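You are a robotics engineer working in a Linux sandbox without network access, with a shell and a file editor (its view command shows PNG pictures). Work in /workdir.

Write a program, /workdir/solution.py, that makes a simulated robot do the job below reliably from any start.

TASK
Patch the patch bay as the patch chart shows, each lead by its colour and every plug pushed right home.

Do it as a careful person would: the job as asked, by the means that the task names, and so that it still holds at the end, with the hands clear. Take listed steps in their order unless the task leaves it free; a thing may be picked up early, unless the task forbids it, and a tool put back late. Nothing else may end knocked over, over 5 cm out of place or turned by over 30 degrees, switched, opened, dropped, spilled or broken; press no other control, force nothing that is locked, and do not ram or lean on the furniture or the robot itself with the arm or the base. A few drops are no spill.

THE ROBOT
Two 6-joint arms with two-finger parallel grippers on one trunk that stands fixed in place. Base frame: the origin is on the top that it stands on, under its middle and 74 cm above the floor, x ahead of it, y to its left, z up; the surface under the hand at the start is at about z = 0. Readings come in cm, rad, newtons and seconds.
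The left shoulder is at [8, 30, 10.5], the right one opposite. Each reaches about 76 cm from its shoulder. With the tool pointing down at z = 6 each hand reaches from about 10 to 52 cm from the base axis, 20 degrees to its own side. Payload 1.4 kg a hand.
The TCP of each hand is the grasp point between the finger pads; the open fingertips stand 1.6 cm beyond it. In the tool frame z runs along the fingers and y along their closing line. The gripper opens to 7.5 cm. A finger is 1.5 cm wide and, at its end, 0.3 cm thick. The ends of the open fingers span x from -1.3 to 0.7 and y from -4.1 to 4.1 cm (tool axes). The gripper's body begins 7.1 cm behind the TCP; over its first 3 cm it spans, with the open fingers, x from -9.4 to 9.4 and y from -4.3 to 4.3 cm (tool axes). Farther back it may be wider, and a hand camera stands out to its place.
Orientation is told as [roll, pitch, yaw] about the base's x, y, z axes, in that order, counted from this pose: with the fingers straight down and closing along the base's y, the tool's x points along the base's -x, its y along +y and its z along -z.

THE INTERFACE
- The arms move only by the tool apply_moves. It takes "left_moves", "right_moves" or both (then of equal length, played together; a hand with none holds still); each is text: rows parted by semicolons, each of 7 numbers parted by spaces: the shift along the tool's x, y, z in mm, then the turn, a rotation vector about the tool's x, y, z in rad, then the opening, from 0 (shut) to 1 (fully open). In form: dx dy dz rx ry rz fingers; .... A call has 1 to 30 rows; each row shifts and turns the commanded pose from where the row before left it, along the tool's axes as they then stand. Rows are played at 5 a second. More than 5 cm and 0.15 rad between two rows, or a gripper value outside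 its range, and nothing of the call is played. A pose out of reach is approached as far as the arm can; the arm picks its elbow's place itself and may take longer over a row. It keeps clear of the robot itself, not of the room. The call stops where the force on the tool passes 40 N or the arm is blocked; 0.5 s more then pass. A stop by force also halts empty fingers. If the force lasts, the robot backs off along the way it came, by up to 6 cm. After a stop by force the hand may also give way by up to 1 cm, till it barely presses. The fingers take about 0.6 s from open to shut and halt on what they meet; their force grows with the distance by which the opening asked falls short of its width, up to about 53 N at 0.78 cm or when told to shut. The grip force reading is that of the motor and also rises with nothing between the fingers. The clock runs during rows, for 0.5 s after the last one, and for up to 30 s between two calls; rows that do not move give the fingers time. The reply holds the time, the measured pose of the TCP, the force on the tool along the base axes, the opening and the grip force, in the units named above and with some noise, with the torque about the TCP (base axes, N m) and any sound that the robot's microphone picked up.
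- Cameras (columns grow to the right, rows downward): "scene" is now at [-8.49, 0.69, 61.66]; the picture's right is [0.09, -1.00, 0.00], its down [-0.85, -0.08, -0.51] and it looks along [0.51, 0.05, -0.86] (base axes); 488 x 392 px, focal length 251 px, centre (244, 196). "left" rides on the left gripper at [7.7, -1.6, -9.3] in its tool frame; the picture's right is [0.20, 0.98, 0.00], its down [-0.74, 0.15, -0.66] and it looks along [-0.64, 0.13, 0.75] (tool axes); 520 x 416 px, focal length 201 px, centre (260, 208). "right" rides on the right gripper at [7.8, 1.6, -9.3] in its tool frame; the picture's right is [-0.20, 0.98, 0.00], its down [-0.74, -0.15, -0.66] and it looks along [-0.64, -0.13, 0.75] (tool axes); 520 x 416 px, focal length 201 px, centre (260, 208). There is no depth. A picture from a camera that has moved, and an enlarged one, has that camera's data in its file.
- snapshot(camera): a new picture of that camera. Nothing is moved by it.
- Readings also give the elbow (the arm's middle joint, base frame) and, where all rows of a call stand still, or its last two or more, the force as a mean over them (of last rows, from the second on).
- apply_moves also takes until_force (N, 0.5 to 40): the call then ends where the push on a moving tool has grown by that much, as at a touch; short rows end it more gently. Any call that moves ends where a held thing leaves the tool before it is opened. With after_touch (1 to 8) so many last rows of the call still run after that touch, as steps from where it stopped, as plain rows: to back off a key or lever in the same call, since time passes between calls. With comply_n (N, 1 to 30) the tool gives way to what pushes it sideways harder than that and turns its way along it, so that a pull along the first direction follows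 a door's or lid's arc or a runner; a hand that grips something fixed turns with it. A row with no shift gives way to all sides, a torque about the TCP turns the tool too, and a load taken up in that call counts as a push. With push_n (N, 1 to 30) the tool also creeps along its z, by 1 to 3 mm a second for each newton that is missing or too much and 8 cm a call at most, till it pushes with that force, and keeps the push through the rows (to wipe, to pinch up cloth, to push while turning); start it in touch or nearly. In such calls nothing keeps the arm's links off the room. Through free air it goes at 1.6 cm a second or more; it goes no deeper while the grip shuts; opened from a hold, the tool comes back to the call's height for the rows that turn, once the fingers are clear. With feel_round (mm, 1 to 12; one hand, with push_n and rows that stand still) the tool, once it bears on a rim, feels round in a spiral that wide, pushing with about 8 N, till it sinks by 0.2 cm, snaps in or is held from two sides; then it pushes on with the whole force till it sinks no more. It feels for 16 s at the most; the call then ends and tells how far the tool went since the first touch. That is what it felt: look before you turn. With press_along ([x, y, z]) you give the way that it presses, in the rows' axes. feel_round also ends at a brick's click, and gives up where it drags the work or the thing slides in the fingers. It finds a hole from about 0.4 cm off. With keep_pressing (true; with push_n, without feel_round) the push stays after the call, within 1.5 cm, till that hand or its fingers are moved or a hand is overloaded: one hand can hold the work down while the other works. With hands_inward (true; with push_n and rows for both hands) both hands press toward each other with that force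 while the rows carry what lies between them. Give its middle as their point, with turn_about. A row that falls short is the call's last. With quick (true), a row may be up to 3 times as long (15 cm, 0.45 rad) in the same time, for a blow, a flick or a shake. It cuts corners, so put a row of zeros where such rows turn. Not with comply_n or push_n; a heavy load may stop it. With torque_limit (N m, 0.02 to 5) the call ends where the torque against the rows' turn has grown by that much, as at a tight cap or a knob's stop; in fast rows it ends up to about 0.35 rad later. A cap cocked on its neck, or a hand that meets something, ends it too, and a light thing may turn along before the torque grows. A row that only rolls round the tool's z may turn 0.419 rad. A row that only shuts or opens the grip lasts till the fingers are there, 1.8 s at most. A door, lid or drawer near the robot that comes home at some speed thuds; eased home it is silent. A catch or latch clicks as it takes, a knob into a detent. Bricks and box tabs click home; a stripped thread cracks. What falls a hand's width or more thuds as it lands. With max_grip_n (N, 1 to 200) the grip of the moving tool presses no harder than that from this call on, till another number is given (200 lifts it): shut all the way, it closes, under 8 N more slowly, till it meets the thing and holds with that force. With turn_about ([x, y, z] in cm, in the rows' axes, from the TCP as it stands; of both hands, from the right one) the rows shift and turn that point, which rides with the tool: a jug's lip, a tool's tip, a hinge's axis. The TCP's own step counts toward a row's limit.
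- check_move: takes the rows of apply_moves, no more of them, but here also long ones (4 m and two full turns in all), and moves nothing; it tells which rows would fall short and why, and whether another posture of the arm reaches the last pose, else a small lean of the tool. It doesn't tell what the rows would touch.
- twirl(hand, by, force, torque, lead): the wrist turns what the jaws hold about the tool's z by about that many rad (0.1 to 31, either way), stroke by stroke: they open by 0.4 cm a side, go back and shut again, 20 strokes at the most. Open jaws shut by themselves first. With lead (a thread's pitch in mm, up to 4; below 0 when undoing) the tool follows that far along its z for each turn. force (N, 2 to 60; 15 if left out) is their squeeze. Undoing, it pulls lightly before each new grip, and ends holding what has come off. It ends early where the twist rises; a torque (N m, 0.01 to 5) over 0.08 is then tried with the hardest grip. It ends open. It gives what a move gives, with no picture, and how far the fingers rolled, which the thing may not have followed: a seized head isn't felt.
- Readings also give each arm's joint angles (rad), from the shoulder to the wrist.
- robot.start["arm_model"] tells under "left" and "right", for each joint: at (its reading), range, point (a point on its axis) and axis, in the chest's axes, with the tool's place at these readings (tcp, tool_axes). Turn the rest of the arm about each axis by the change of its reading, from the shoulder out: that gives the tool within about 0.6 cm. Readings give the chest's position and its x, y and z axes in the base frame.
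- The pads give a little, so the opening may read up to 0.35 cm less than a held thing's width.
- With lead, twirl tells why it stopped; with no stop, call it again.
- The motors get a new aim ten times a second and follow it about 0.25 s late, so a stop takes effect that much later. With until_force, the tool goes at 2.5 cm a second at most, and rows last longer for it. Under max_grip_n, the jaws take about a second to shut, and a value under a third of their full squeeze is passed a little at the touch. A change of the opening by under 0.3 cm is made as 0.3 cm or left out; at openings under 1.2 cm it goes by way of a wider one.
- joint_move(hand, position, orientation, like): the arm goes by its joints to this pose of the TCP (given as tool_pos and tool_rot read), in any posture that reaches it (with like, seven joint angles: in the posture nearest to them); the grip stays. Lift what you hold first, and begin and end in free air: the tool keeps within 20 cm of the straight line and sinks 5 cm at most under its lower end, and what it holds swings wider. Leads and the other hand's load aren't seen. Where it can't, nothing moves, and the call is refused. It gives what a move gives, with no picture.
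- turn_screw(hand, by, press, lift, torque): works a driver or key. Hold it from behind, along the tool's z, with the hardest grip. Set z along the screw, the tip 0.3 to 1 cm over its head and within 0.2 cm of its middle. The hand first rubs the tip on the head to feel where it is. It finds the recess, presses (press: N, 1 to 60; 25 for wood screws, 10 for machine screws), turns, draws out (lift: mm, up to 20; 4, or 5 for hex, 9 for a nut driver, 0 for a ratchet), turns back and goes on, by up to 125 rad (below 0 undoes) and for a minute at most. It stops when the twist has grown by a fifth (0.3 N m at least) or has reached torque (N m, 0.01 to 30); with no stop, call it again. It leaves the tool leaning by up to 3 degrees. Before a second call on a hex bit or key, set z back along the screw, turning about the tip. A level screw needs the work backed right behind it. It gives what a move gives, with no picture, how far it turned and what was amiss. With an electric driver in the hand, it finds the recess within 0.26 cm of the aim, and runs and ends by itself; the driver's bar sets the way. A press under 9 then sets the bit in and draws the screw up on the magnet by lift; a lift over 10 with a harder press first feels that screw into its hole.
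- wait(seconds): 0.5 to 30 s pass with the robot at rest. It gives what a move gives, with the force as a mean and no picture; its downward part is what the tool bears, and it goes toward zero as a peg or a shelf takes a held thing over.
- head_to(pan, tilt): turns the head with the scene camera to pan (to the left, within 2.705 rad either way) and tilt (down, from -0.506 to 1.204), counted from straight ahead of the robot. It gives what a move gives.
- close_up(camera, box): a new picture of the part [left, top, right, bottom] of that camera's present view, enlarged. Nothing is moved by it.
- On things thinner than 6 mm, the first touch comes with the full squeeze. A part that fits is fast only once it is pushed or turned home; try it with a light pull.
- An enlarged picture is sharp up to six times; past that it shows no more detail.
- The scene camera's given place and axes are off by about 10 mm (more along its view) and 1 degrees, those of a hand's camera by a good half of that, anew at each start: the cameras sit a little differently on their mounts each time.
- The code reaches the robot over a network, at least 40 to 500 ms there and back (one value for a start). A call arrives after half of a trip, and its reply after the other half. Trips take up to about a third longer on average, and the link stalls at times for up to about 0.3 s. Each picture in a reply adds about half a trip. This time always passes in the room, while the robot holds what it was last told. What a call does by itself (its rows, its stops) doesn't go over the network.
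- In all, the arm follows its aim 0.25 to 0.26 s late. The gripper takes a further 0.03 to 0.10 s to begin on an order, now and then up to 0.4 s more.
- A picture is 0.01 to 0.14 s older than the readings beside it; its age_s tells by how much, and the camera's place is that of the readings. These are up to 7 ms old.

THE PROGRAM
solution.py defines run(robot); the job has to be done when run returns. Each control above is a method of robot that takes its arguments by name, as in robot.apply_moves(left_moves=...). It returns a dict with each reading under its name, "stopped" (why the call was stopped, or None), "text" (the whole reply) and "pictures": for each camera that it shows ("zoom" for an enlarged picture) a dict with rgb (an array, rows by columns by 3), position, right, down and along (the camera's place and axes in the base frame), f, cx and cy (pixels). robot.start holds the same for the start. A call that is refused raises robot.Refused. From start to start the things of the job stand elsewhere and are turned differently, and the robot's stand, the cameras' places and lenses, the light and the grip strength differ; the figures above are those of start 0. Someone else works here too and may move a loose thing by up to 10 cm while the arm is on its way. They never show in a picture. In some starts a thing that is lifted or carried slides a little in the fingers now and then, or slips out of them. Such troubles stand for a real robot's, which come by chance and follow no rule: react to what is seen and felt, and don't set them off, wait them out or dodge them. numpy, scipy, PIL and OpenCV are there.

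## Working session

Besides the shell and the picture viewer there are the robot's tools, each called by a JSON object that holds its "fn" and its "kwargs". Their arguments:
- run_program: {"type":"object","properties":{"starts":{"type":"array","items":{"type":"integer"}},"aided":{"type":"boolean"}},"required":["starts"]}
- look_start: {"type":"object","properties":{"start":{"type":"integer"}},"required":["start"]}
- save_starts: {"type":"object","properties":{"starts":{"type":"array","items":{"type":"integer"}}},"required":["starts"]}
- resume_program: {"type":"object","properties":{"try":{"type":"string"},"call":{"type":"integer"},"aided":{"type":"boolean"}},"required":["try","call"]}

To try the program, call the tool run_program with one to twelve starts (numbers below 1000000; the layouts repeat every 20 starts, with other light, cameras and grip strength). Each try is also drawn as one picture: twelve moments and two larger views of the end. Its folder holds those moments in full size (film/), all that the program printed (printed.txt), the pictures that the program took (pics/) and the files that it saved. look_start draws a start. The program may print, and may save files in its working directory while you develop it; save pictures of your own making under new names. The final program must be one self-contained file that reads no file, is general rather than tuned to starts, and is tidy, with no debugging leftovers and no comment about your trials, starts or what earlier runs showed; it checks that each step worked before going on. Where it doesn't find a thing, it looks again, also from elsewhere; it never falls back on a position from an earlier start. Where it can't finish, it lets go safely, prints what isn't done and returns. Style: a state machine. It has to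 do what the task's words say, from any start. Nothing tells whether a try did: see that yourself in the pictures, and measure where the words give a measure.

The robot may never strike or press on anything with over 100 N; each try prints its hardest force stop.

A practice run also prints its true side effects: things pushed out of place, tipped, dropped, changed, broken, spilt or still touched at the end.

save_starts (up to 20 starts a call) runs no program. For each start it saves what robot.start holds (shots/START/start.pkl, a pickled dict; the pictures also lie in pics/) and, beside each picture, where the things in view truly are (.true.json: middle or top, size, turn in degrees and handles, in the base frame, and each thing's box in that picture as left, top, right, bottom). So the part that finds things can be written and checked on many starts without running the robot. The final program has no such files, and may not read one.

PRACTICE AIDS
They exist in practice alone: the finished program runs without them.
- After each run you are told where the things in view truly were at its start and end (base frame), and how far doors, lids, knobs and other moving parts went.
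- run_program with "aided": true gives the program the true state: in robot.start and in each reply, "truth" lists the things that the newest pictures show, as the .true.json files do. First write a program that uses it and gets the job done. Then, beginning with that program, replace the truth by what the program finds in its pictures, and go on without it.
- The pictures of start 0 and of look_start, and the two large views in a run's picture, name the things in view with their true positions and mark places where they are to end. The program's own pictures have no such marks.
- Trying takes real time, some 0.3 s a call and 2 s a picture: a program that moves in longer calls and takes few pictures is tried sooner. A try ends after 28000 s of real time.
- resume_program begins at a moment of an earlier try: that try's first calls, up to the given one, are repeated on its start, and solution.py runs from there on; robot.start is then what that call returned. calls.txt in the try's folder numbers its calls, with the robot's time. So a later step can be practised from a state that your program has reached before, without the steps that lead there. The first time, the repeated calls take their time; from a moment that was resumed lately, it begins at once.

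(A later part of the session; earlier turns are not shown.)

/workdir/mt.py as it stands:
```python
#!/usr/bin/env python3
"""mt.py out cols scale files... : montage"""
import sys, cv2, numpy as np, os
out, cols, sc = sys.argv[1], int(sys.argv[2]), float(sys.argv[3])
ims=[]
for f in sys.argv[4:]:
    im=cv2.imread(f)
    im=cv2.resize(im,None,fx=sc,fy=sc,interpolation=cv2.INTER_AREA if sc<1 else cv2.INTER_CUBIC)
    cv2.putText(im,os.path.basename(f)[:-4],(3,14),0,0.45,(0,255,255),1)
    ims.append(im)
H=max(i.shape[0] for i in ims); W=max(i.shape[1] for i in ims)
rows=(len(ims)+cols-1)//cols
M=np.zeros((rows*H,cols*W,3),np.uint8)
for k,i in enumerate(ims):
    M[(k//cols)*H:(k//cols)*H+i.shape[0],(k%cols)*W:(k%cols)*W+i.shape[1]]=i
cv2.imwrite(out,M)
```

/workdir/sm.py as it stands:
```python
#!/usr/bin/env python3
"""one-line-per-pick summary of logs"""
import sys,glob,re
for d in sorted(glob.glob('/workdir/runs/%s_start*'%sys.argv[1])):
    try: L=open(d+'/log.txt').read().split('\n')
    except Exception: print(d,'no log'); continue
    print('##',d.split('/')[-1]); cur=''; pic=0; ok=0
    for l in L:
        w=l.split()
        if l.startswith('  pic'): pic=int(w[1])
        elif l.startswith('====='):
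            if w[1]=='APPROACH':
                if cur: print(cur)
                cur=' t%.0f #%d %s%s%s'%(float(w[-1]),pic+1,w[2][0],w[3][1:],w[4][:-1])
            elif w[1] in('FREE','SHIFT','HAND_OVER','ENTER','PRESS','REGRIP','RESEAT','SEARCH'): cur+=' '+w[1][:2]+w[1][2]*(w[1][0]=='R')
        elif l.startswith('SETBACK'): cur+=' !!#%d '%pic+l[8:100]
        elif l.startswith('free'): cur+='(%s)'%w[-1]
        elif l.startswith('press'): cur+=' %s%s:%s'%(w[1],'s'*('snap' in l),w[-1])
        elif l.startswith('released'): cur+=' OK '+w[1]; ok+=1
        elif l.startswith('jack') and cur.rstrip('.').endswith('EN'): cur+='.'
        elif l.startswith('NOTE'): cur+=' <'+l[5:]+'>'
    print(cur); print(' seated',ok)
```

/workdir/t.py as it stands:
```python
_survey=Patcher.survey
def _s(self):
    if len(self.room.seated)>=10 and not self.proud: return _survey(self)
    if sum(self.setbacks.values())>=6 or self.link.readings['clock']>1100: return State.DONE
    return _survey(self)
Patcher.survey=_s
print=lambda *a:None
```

```bash
cd /workdir && python sm.py 031 | cut -c1-260; rm -f v/a.png; python mt.py v/a.png 3 0.95 $(for s in 0 1 10 13; do ls runs/031_start$s/m*bay.jpg | tail -1; done) $(ls runs/031_start0/m*survey.jpg | tail -2)
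```

```text
## 031_start0
 t12 #6 b10 FR(1.45) SH
 t49 #11 b10 FR(0.68) SH
 t83 #16 y14 HA EN... PR 14:2.12 18s:3.28 OK 3.27
 t152 #35 y02 HA EN... PR 14:2.07 18s:3.28 OK 3.28
 t220 #55 r12 HA EN... PR 14:1.92 18:2.67 22:2.74 24:2.77 26:2.79 26:3.02 OK 1.81
 t302 #77 b10 !!#79 PICK the left arm didn't get there: stopped in row 2 (left hand): the force on the tool pass
 t331 #83 g11 HA EN.... PR 14:2.18 18s:3.17 OK 3.29
 t398 #102 w13 HA !!#104 HAND_OVER the white plug isn't standing in the left hand
 t446 #108 w13 HA !!#113 HAND_OVER the white plug isn't standing in the left hand
 t502 #117 w13 HA !!#122 HAND_OVER the right hand hasn't got the white plug: its fingers are 1.74 cm apart
 t568 #126 b10 HA EN... PR 14:2.31 18s:3.16 OK 2.83
 t649 #150 b01 HA EN.... PR 14:2.09 18s:3.18 OK 3.35
 t716 #169 w13 HA !!#172 HAND_OVER the white plug isn't standing in the right hand
 seated 6
## 031_start1
 t14 #6 y14 FR(0.69) SH
 t55 #11 b10 HA EN.... PR 14:2.06 18s:3.09 OK 3.08
 t133 #30 b01 HA EN... PR 14:1.91 18s:3.03 OK 3.06
 t213 #50 r12 HA EN... PR 14:1.95 18s:3.01 OK 3.02
 t288 #68 r00 HA EN...... PR 14:2.01 18:2.72 22s:3.14 OK 3.15
 t388 #93 y14 HA !!#94 HAND_OVER the left arm didn't get there: stopped in row 8 (left hand): the arm was blocked; 
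 t435 #98 g11 HA EN........ PR 14:2.00 18s:3.08 OK 3.33
 t529 #122 w13 HA !!#127 HAND_OVER the right hand hasn't got the white plug: its fingers are 0.53 cm apart <recover park the left arm didn't get there: stopped in row 15 (>
 t594 #131 w13 HA !!#132 HAND_OVER the left arm didn't get there: stopped in row 7 (left hand): the arm was blocked; 
 t646 #136 g04 !!#136 PICK the green plug lies where the right hand cannot take it
 t666 #140 w13 !!#139 APPROACH the left arm didn't get there: stopped in row 6 (left hand): the arm was blocked (f <recover back_off the left arm didn't get there: stopped in row 4 (l>
 t684 #143 y14 HA !!#144 HAND_OVER the left arm didn't get there: stopped in row 9 (left hand): the arm was blocked (
 seated 5
## 031_start10
 t12 #6 g11 HA EN... PR 14:2.09 18s:3.12 OK 3.12
 t85 #25 g04 HA EN.... PR 14:0.84 18:0.85 22:0.84 24:0.83 26:0.84 26:0.84 REG PR 14:1.86 18:3.84 22:4.03 24:4.03 26:4.03 26:4.03 REG !!#64 REGRIP the left hand hasn't got the green plug: its fingers are 0.47 cm apart RES REG !!#69 REGRIP the left hand hasn't g
 seated 1
## 031_start13
 t12 #6 r12 HA EN... PR 14:1.99 18s:3.06 OK 3.06
 t81 #25 b10 HA EN... PR 14:2.54 !!#37 PRESS the right arm didn't get there: stopped in row 3 (right hand): the force on the tool p RES REG PR 14:3.09 18:3.16 22:3.26 OK 3.22
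 t170 #50 b01 HA EN... PR 14:2.05 18s:3.22 OK 3.21
 t237 #71 y14 HA EN... PR 14:2.08 18s:3.17 OK 3.14
 t301 #90 y02 !!#92 PICK the yellow plug lies where the left hand cannot take it
 t332 #96 y02 SH
 t362 #101 y02 HA EN... PR 14:1.98 18s:3.07 OK 3.07
 t425 #120 g11 HA EN... PR 14:1.99 18s:3.16 OK 3.14
 t488 #139 w13 HA !!#140 HAND_OVER the left arm didn't get there: out of reach
 t519 #144 w13 HA !!#146 HAND_OVER the white plug isn't standing in the left hand
 t565 #150 w13 HA !!#153 HAND_OVER the white plug isn't standing in the left hand
 t616 #157 w13 !!#158 PICK the left arm didn't get there: stopped in row 8 (left hand): the force on the tool pass
 seated 6
```

View /workdir/v/a.png

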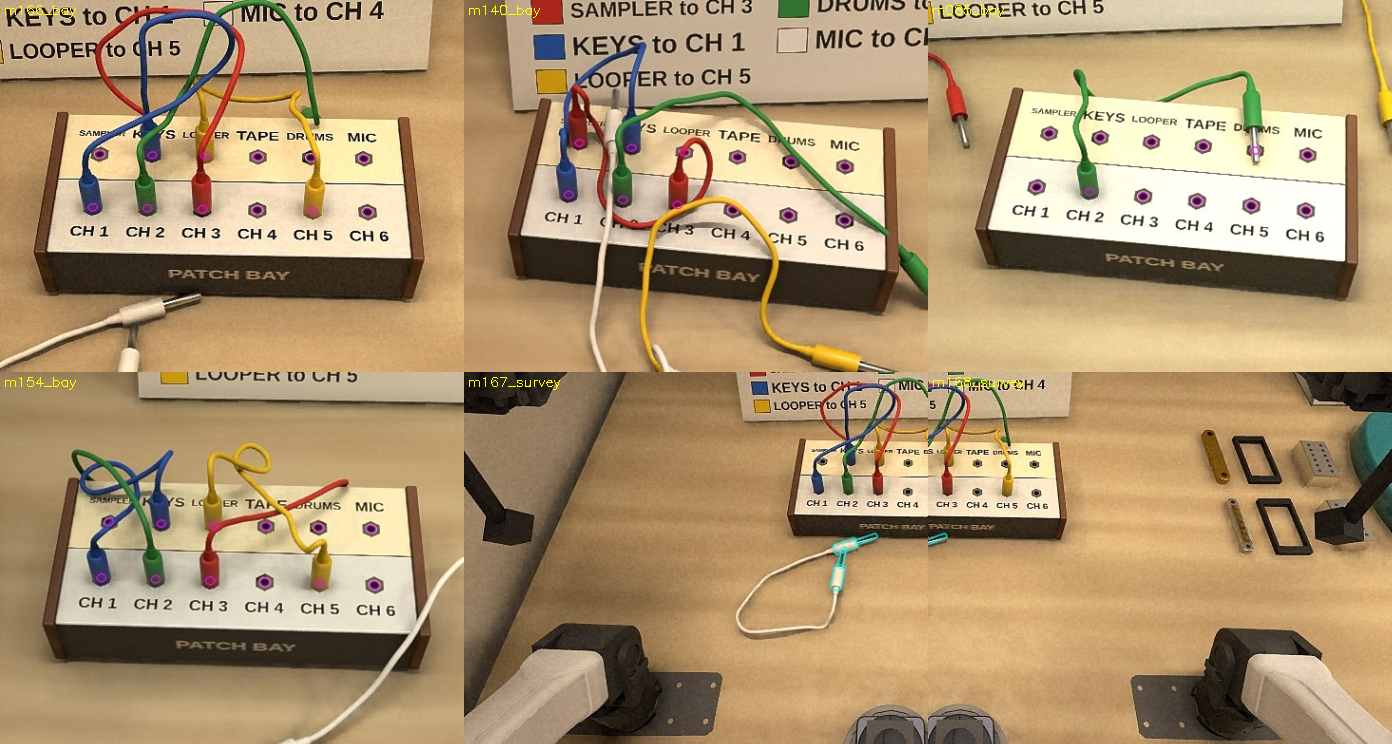

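```bash
cd /workdir; wc -l src/*.py t.py; cat src/a_head.py src/b_view.py src/c_plug.py
```

```text
   75 src/a_head.py
   96 src/b_view.py
  241 src/c_plug.py
   98 src/d_bay.py
   96 src/e_chart.py
  211 src/f_arm.py
  290 src/g_plan.py
  313 src/h_eyes.py
  524 src/k_job.py
   33 src/x_debug.py
    7 t.py
 1984 total
"""Patches a patch bay as its chart shows.

One hand picks a lying plug by its pin and stands it up; the other takes it by the barrel, finds the
jack with its own camera and rocks the plug in under a firm push until it snaps home.
Lengths are in cm, in the robot's base frame unless a name says otherwise.
"""
import copy
import enum
import functools
import itertools
from collections import Counter, namedtuple

import cv2
import numpy as np
from scipy.optimize import least_squares
from scipy.spatial.transform import Rotation

UP = np.array([0.0, 0.0, 1.0])

# A plug: a pin, then a barrel. It is told by the barrel's middle and the direction of the pin.
PIN_LENGTH, PIN_RADIUS = 3.0, 0.32
BARREL_HALF, BARREL_RADIUS = 1.6, 0.7
TIP = BARREL_HALF + PIN_LENGTH
# Their profiles, as (place along the axis, radius).
BARREL = [(-BARREL_HALF, 0.54), (0.18 - BARREL_HALF, BARREL_RADIUS), (BARREL_HALF - 0.02, BARREL_RADIUS)]
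PIN = [(BARREL_HALF, PIN_RADIUS), (TIP - 0.14, PIN_RADIUS), (TIP, 0.2)]
Plug = namedtuple('Plug', 'centre axis score')

# The bay, in its own axes: x to the back, y to the left, z up, from the middle of the panel.
PANEL_Z = 5.8
BAY_HALF = np.array([6.7, 13.8])
JACKS = np.array([[[x, 10.0 - 4.0 * column, 0.0] for column in range(6)] for x in (2.5, -2.5)])
Pose = namedtuple('Pose', 'p R')


def unit(v):
    v = np.asarray(v, float)
    return v / np.linalg.norm(v, axis=-1, keepdims=True)


def turn(rotvec):
    return Rotation.from_rotvec(rotvec).as_matrix()


def rotvec(matrix):
    return Rotation.from_matrix(matrix).as_rotvec()


def turn_onto(a, b):
    """The smallest rotation that takes the unit vector a to b."""
    w = np.cross(a, b)
    return turn(w * np.arctan2(np.linalg.norm(w), a @ b) / max(np.linalg.norm(w), 1e-9))


def heading(degrees):
    a = np.radians(degrees)
    return np.stack([np.cos(a), np.sin(a), 0 * a], -1)


def bearing(v):
    return float(np.degrees(np.arctan2(v[1], v[0])))


def about_z(degrees):
    return turn(np.radians(degrees) * UP)


def flat_distance(a, b):
    return float(np.hypot(a[0] - b[0], a[1] - b[1]))


def ramp(x, low, high):
    return np.clip((x - low) / (high - low), 0, 1)


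# ---------------------------------------------------------------- pictures

# Colours as (log R/G, log B/G), counted from neutral grey.
HUES = {'red': (1.2, -0.19), 'blue': (-0.41, 0.61), 'yellow': (0.19, -1.54), 'green': (-0.76, -0.65)}
WOOD = np.array([0.11, -0.22])
COLOURS = (*HUES, 'white')


def log_colours(rgb, blur=0.8):
    return np.log(cv2.GaussianBlur(np.asarray(rgb, np.float32), (0, 0), blur) + 6)


def chroma(logs):
    return logs[..., [0, 2]] - logs[..., [1]]


def sample(image, uv):
    """Values of an image at pixel positions; those of its border beyond it."""
    points = np.asarray(uv, np.float32).reshape(-1, 2)
    count = len(points)
    points = np.resize(points, (-(-count // 512), 512, 2))
    values = cv2.remap(image, points, None, cv2.INTER_LINEAR, borderMode=cv2.BORDER_REPLICATE)
    return values.reshape(-1, *image.shape[2:])[:count].reshape(*np.shape(uv)[:-1], *image.shape[2:])


class View:
    """A picture and its camera."""

    def __init__(self, picture, tone=0.0):
        self.rgb = np.asarray(picture['rgb'], np.float32)
        self.eye = np.array(picture['position'], float)
        self.axes = np.array([picture['right'], picture['down'], picture['along']], float)
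        self.f = picture['f']
        self.middle = np.array([picture['cx'], picture['cy']]) - 0.5
        self.size = np.array(self.rgb.shape[1::-1])
        self.logs = (log_colours(self.rgb) - tone).astype(np.float32)
        self.grey = self.logs.mean(axis=2)

    def move(self, shift, rotation=np.eye(3), about=None):
        """Corrects the camera's pose."""
        about = self.eye if about is None else about
        self.eye = about + rotation @ (self.eye - about) + shift
        self.axes = self.axes @ rotation.T
        return self

    def within(self, pose):
        """The same view, told in the axes of a pose."""
        return copy.copy(self).move(-pose.p).move(0, pose.R.T, np.zeros(3))

    def placed(self, pose):
        """A view that is told in a pose's axes, in the base frame."""
        return copy.copy(self).move(pose.p, pose.R, np.zeros(3))

    def project(self, points):
        d = (points - self.eye) @ self.axes.T
        return self.middle + self.f * d[..., :2] / np.maximum(d[..., 2:], 0.1)

    def shows(self, points, margin=0):
        uv = self.project(points)
        return np.all((uv >= margin) & (uv <= self.size - 1 - margin), axis=-1)

    def rays(self, uv):
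        xy = (np.asarray(uv, float) - self.middle) / self.f
        return unit(xy @ self.axes[:2] + self.axes[2])

    def on_plane(self, uv, point, normal=UP):
        rays = self.rays(uv)
        return self.eye + rays * ((point - self.eye) @ normal / (rays @ normal))[..., None]

    def likeness(self, colour):
        """How much each pixel looks like a lead of that colour, from 0 to 1."""
        c = chroma(self.logs)
        if colour == 'white':
            # Shade is lit from the table, and makes both the wood and a white thing warmer.
            towards_grey = 1 - c @ WOOD / (WOOD @ WOOD) + 0.5 * np.clip(-self.grey, 0, 1.2)
            like = ramp(towards_grey, 0.3, 0.65) * ramp(np.linalg.norm(c, axis=2), 0.36, 0.24)
            around = cv2.blur(self.grey, (int(self.f / 5) + 1,) * 2)
            lit = np.maximum(ramp(self.grey, -1.15, -0.8), ramp(self.grey - around, -0.1, 0.15) * ramp(self.grey, -1.5, -1.1))
            return (like * lit).astype(np.float32)
        hue = np.array(HUES[colour])
        along = c @ hue / (hue @ hue)
        across = np.abs(c @ [-hue[1], hue[0]]) / (hue @ hue)
        low = 0.4 if colour == 'yellow' else 0.3
        return (ramp(along, low, low + 0.22) * ramp(across / np.maximum(along, 0.1), 0.5, 0.3)).astype(np.float32)


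def white_balance(picture):
    """The log colour of a grey as bright as the table, from a picture that shows the table."""
    view = View(picture)
    spots = np.mgrid[12:42:0.5, -36:36:0.5, 0:1].reshape(3, -1).T
    logs = sample(view.logs, view.project(spots[view.shows(spots)]))
    logs = logs[(np.linalg.norm(chroma(logs) - [0.2, -0.4], axis=1) < 0.22) & (logs[:, 1] > np.median(logs[:, 1]) - 0.3)]
    red, blue = np.median(chroma(logs), axis=0) - WOOD
    return np.median(logs[:, 1]) + np.array([red, 0, blue])


# ---------------------------------------------------------------- plugs

def plug_scores(view, like, centres, axes, apart):
    """How well the picture shows a plug at each centre (rows) with each axis (columns).

    `apart` is how far a background of the plug's own colour counts against it.
    """
    sight = unit(centres - view.eye)[:, None]
    across = np.cross(axes[None], sight)
    sine = np.maximum(np.linalg.norm(across, axis=-1, keepdims=True), 0.3)
    across = across / sine
    rim = BARREL_RADIUS * np.sqrt(1 - np.minimum(sine, 1) ** 2) / sine

    def pixels(along, side, beyond=0):
        along, side = (x.ravel() for x in np.meshgrid(along, side))
        along = along + np.sign(along) * beyond
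        return view.project(centres[:, None, None] + along[..., None] * axes[None, :, None]
                            + side[:, None] * across[:, :, None])

    def edge(inner, outer):
        step = np.linalg.norm(sample(view.logs, inner) - sample(view.logs, outer), axis=-1)
        return (sample(like, inner) * ramp(step, 0.08, 0.35)).mean(axis=-1)

    body = np.linspace(-1.3, 1.3, 5)
    filled = sample(like, pixels(body, [-0.3, 0, 0.3])).mean(axis=-1)
    sides = [edge(pixels(body, [0.5 * s]), pixels(body, [0.92 * s])) for s in (-1, 1)]
    ends = edge(pixels([-1.35, 1.35], [-0.45, 0.45]), pixels([-1.9, 1.9], [-0.55, 0.55], 0.6 * rim))
    cable = sample(like, pixels([-2.0, -2.4, -2.8], [0], rim)).mean(axis=-1)
    pin = [2.2, 2.7, 3.2, 3.7]
    metal = sample(view.logs, pixels(pin, [-0.15, 0.15], 0.6 * rim))
    beside = sample(view.logs, pixels(pin, [-0.6, 0.6], 0.6 * rim))
    stands_out = ramp(np.linalg.norm(metal - beside, axis=-1), 0.1, 0.5).mean(axis=-1)
    coloured = sample(like, pixels(pin, [-0.15, 0, 0.15], rim)).mean(axis=-1)
    barrel = filled * (0.3 * (sides[0] + sides[1]) + 0.2 * np.minimum(*sides) + 0.2 * ends)
    ahead, behind = (sample(like, pixels([s], np.linspace(-1.2, 1.2, 9), rim)).max(axis=-1) for s in (5.5, -5.5))
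    around = [sample(like, pixels(body, [-1.15, 1.15])).mean(axis=-1),
              sample(like, pixels([-2.4, -2.9], [-0.6, 0.6], rim)).mean(axis=-1)]
    alone = (1 - apart * around[0]) * (1 - apart * around[1])
    return barrel * alone * (0.55 + 0.2 * cable + 0.17 * stands_out - 0.2 * coloured + 0.08 * (behind - ahead))


def find_plugs(view, colour, point, normal, axes, allowed, least=0.4, apart=0.7):
    """Plugs whose barrels lie in a plane, best first. `allowed` tells where to look in it."""
    like = view.likeness(colour)
    scale = view.f / np.linalg.norm(point - view.eye)
    width = max(2, int(0.5 * scale))
    solid = (cv2.blur(like, (width, width)) > 0.7) & (apart * cv2.blur(like, (7 * width, 7 * width)) < 0.5)
    stride = max(1, int(0.14 * scale))
    uv = np.argwhere(solid[::stride, ::stride])[:, ::-1] * stride
    centres = view.on_plane(uv, point, normal)
    centres = centres[allowed(centres) & ((centres - view.eye) @ view.axes[2] > 0)]
    if not len(centres):
        return []
    scores = np.vstack([plug_scores(view, like, centres[i:i + 200], axes, apart)
                        for i in range(0, len(centres), 200)])
    found = []
    for i in np.argsort(-scores.max(axis=1)):
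        if scores[i].max() < least:
            break
        if all(np.linalg.norm(centres[i] - other.centre) > 1.3 + abs(unit(centres[i] - other.centre) @ other.axis)
               for other in found):
            found.append(Plug(centres[i], axes[scores[i].argmax()], float(scores[i].max())))
    return found


def outline(view, profile, centre, axis):
    """Corners and outward normals of a round part's convex outline in a picture."""
    a = unit(np.cross(axis, centre - view.eye))
    angles = np.linspace(0, 2 * np.pi, 32, endpoint=False)[:, None]
    ring = np.cos(angles) * a + np.sin(angles) * np.cross(axis, a)
    uv = view.project(np.vstack([centre + along * axis + radius * ring for along, radius in profile]))
    corners = uv[cv2.convexHull(uv.astype(np.float32), returnPoints=False).ravel()]
    edges = unit(np.roll(corners, -1, axis=0) - corners)
    normals = edges[:, ::-1] * [1, -1]
    return corners, normals * np.sign(np.sum(normals * (corners - corners.mean(axis=0))))


def outline_points(view, profile, centre, axis, count):
    """Evenly spaced points of that outline, with their normals."""
    corners, normals = outline(view, profile, centre, axis)
    sides = np.roll(corners, -1, axis=0) - corners
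    lengths = np.linalg.norm(sides, axis=1)
    ends = np.cumsum(lengths)
    places = np.linspace(0, ends[-1], count, endpoint=False)
    side = np.searchsorted(ends, places, side='right')
    return corners[side] + (places - ends[side] + lengths[side])[:, None] * unit(sides)[side], normals[side]


def barrel_edges(view, like, plug, reach, held):
    """The barrel's edge in a picture, within `reach` cm of the plug's outline, and how much of it was sought."""
    points, normals = outline_points(view, BARREL, plug.centre, plug.axis, 260 if held else 130)
    scale = view.f / np.linalg.norm(plug.centre - view.eye)
    front = view.project(plug.centre + BARREL_HALF * plug.axis)
    ahead = unit(front - view.project(plug.centre))
    # The rim of the shaded rear face doesn't stand out, and fingers hide the sides of a held barrel.
    sought = (normals @ ahead > -0.5) | (plug.axis @ unit(plug.centre - view.eye) < 0.25)
    if held:
        sought &= (front - points) @ ahead < 0.6 * scale
    points, normals = points[sought], normals[sought]
    offsets = np.arange(-reach * scale - 1, reach * scale + 1.01, 0.5)
    lines = points[:, None] + offsets[:, None] * normals[:, None]
    smooth = cv2.GaussianBlur(view.rgb, (0, 0), 1.0)
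    near, far = normals[:, None], max(2.5, 0.1 * scale) * normals[:, None]
    slope = np.linalg.norm(sample(smooth, lines + near) - sample(smooth, lines - near), axis=-1)
    step = np.linalg.norm(sample(view.logs, lines + far) - sample(view.logs, lines - far), axis=-1)
    inside = sample(like, lines - far)
    worth = inside * ramp(step, 0.08, 0.3) * (1.1 - sample(like, lines + far))
    worth = cv2.GaussianBlur(worth.astype(np.float32), (0, 0), 3.0, sigmaY=0.6)
    merit = slope * worth * np.exp(-0.5 * (offsets / (reach * scale + 1)) ** 2)
    peak = (slope[:, 1:-1] >= slope[:, :-2]) & (slope[:, 1:-1] > slope[:, 2:])
    best = 1 + np.argmax(merit[:, 1:-1] * peak, axis=1)
    rows = np.arange(len(points))
    before, at, after = (slope[rows, best + k] for k in (-1, 0, 1))
    fine = np.clip(0.25 * (before - after) / np.minimum(before - 2 * at + after, -1e-6), -0.5, 0.5)
    good = peak[rows, best - 1] & (inside[rows, best] > 0.4) & (step[rows, best] > 0.12)
    edges = points + (offsets[best] + fine)[:, None] * normals
    return edges[good & np.all((edges > 3) & (edges < view.size - 4), axis=1)], len(points)


def fit_plug(view, like, guess, doubt, reaches=(0.4, 0.25, 0.12, 0.08), held=False):
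    """Fits the barrel's outline. `doubt` is the guess's error in cm and rad.

    The score is the share of the outline that the picture bears out.
    """
    scale = view.f / np.linalg.norm(guess.centre - view.eye)
    a = unit(np.cross(guess.axis, guess.centre - view.eye))
    tilts = np.array([a, np.cross(guess.axis, a)])

    def plug(x, score=0.0):
        return Plug(guess.centre + x[:3], unit(guess.axis + x[3:] @ tilts), score)

    def misses(x, points):
        corners, normals = outline(view, BARREL, *plug(x)[:2])
        return np.max(points @ normals.T - np.sum(corners * normals, axis=1), axis=1) / scale

    def residuals(x, points, noise):
        return np.r_[0.4 * np.arctan(misses(x, points) / noise), x[:3] / doubt[0], x[3:] / doubt[1]]

    x = np.zeros(5)
    for reach in reaches:
        points, sought = barrel_edges(view, like, plug(x), reach, held)
        if len(points) < 20:
            return plug(x)
        x = least_squares(residuals, x, args=(points, reach / 4), x_scale=[1, 1, 1, 0.3, 0.3], max_nfev=25).x
    return plug(x, float(np.sum(np.abs(misses(x, points)) < 0.04) / sought))


def tip_worths(view, root, axes, swings):
    """How well a picture shows the pin's end for each axis from its root (rows), shifted sideways (columns)."""
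    smooth = cv2.GaussianBlur(view.grey, (0, 0), 1.0)
    middle = axes[len(axes) // 2]
    tip = view.project(root + PIN_LENGTH * middle)
    scale = view.f / np.linalg.norm(root + PIN_LENGTH * middle - view.eye)
    ahead = unit(tip - view.project(root))
    shifts = (view.project(root + PIN_LENGTH * (middle + swings)) - tip)[:, None]

    def edges(points, normals):
        reach = max(1.5, 0.03 * scale) * normals
        step = sample(smooth, points + shifts + reach) - sample(smooth, points + shifts - reach)
        return np.maximum(np.tanh(step / 0.12), 0.6 * np.tanh(-step / 0.25)).mean(axis=1)

    worths = []
    for axis in axes:
        points, normals = outline_points(view, PIN, root - BARREL_HALF * axis, axis, 150)
        short = ((points @ ahead).max() - points @ ahead) / scale
        end, side = normals @ ahead > 0.35, (np.abs(normals @ ahead) < 0.35) & (short < 0.8)
        worths.append(0.6 * edges(points[end], normals[end]) + 0.4 * edges(points[side], normals[side])
                      - 0.3 * edges(points[side] + 0.8 * scale * ahead, normals[side]))
    return np.array(worths)


def aim_at_tip(views, plug, spread):
    """The plug with its axis through the pin's tip, and how clearly pictures from one place show that tip.

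    The barrel's outline hardly tells how the plug leans toward the camera; the pin's length does.
    """
    root = plug.centre + BARREL_HALF * plug.axis
    aside = unit(np.cross(plug.axis, root - views[-1].eye))
    leans = np.linspace(-2.5 * spread, 2.5 * spread, 61)
    axes = turn(leans[:, None] * aside) @ plug.axis
    swings = np.linspace(-spread, spread, 41)[:, None] * aside
    worths = np.mean([tip_worths(view, root, axes, swings) for view in views], axis=0)
    i, j = np.unravel_index(np.argmax(worths - 0.03 * (leans[:, None] / spread) ** 2), worths.shape)
    axis = unit(axes[i] + swings[j])
    return Plug(root - BARREL_HALF * axis, axis, float(worths[i, j]))


def contour_worths(view, like, logs, centres, axes, width):
    """How well a picture shows the sides, rims and tip of a plug at each pose, with edges `width` cm wide."""
    back = unit(view.eye - centres)
    facing = np.sum(back * axes, axis=1, keepdims=True)
    near = unit(back - facing * axes)
    frames = np.stack([axes, near, np.cross(axes, near)], axis=1)

    def pixels(along, radius, degrees):
        along, angle = (x.ravel() for x in np.meshgrid(along, np.radians(degrees)))
        points = np.column_stack([along, radius * np.cos(angle), radius * np.sin(angle)])
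        return view.project(centres[:, None] + points @ frames)

    def edge(points, further):
        normals = unit(further - points)[..., ::-1] * [1, -1] * width * scale
        step = np.linalg.norm(sample(logs, points + normals) - sample(logs, points - normals), axis=-1)
        return np.tanh(step / 0.25).mean(axis=1)

    def sides(along, radius):
        return edge(pixels(along, radius, [-87, 87]), pixels(along + 0.1, radius, [-87, 87]))

    def rim(along, radius, degrees):
        degrees = np.r_[degrees, np.negative(degrees)]
        return edge(pixels([along], radius, degrees), pixels([along], radius, degrees + 3))

    scale = view.f / np.linalg.norm(centres[0] - view.eye)
    face, body = ramp(facing[:, 0], -0.05, 0.05), np.linspace(-1.2, 1.3, 8)
    tip = rim(TIP - 0.05, 0.26, [135, 165]) * face + rim(TIP - 0.05, 0.26, [15, 45]) * (1 - face)
    colour = ramp(sample(like, pixels(body[1::2], BARREL_RADIUS, [-45, 0, 45])).mean(axis=1), 0, 0.7)
    return colour * (0.33 * sides(body, BARREL_RADIUS) + 0.15 * sides(np.linspace(2.4, TIP - 0.3, 6), PIN_RADIUS)
                     + 0.13 * rim(BARREL_HALF, BARREL_RADIUS, [10, 30, 50, 70]) + 0.12 * tip
                     + 0.12 * rim(BARREL_HALF, BARREL_RADIUS, np.where(face[0] > 0.5, [105, 120, 135, 145], [20, 40, 60, 80]))
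                     + 0.15 * rim(0.09 - BARREL_HALF, 0.62, np.where(face[0] > 0.5, [25, 40, 55, 70], [110, 125, 140, 155])))


def match_plug(view, like, guess, unlikely):
    """The pose near a guess whose contours fit best, by drawing poses round the best ones so far.

    `unlikely` gives a cost for centres and axes.
    """
    sight = unit(guess.centre - view.eye)
    aside = unit(np.cross(guess.axis, sight))
    shifts = np.array([0.15 * aside, 0.3 * np.cross(sight, aside), 0.6 * sight])
    tilts = np.array([0.08 * aside, 0.2 * np.cross(guess.axis, aside)])
    scale = view.f / np.linalg.norm(guess.centre - view.eye)
    random, mean, spread = np.random.default_rng(0), np.zeros(5), np.eye(5)
    for width in (0.16, 0.12, 0.09, 0.07, 0.05, 0.04):
        logs = cv2.GaussianBlur(view.logs, (0, 0), 0.5 * width * scale)
        for _ in range(2):
            draws = np.vstack([mean, random.multivariate_normal(mean, spread, 300)])
            centres, axes = guess.centre + draws[:, :3] @ shifts, unit(guess.axis + draws[:, 3:] @ tilts)
            worths = contour_worths(view, like, logs, centres, axes, width) - unlikely(centres, axes)
            best = np.argsort(-worths)[:30]
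            mean, spread = draws[best].mean(axis=0), 1.5 * np.cov(draws[best].T)
    return Plug(centres[best[0]], axes[best[0]], float(worths[best[0]]))
```

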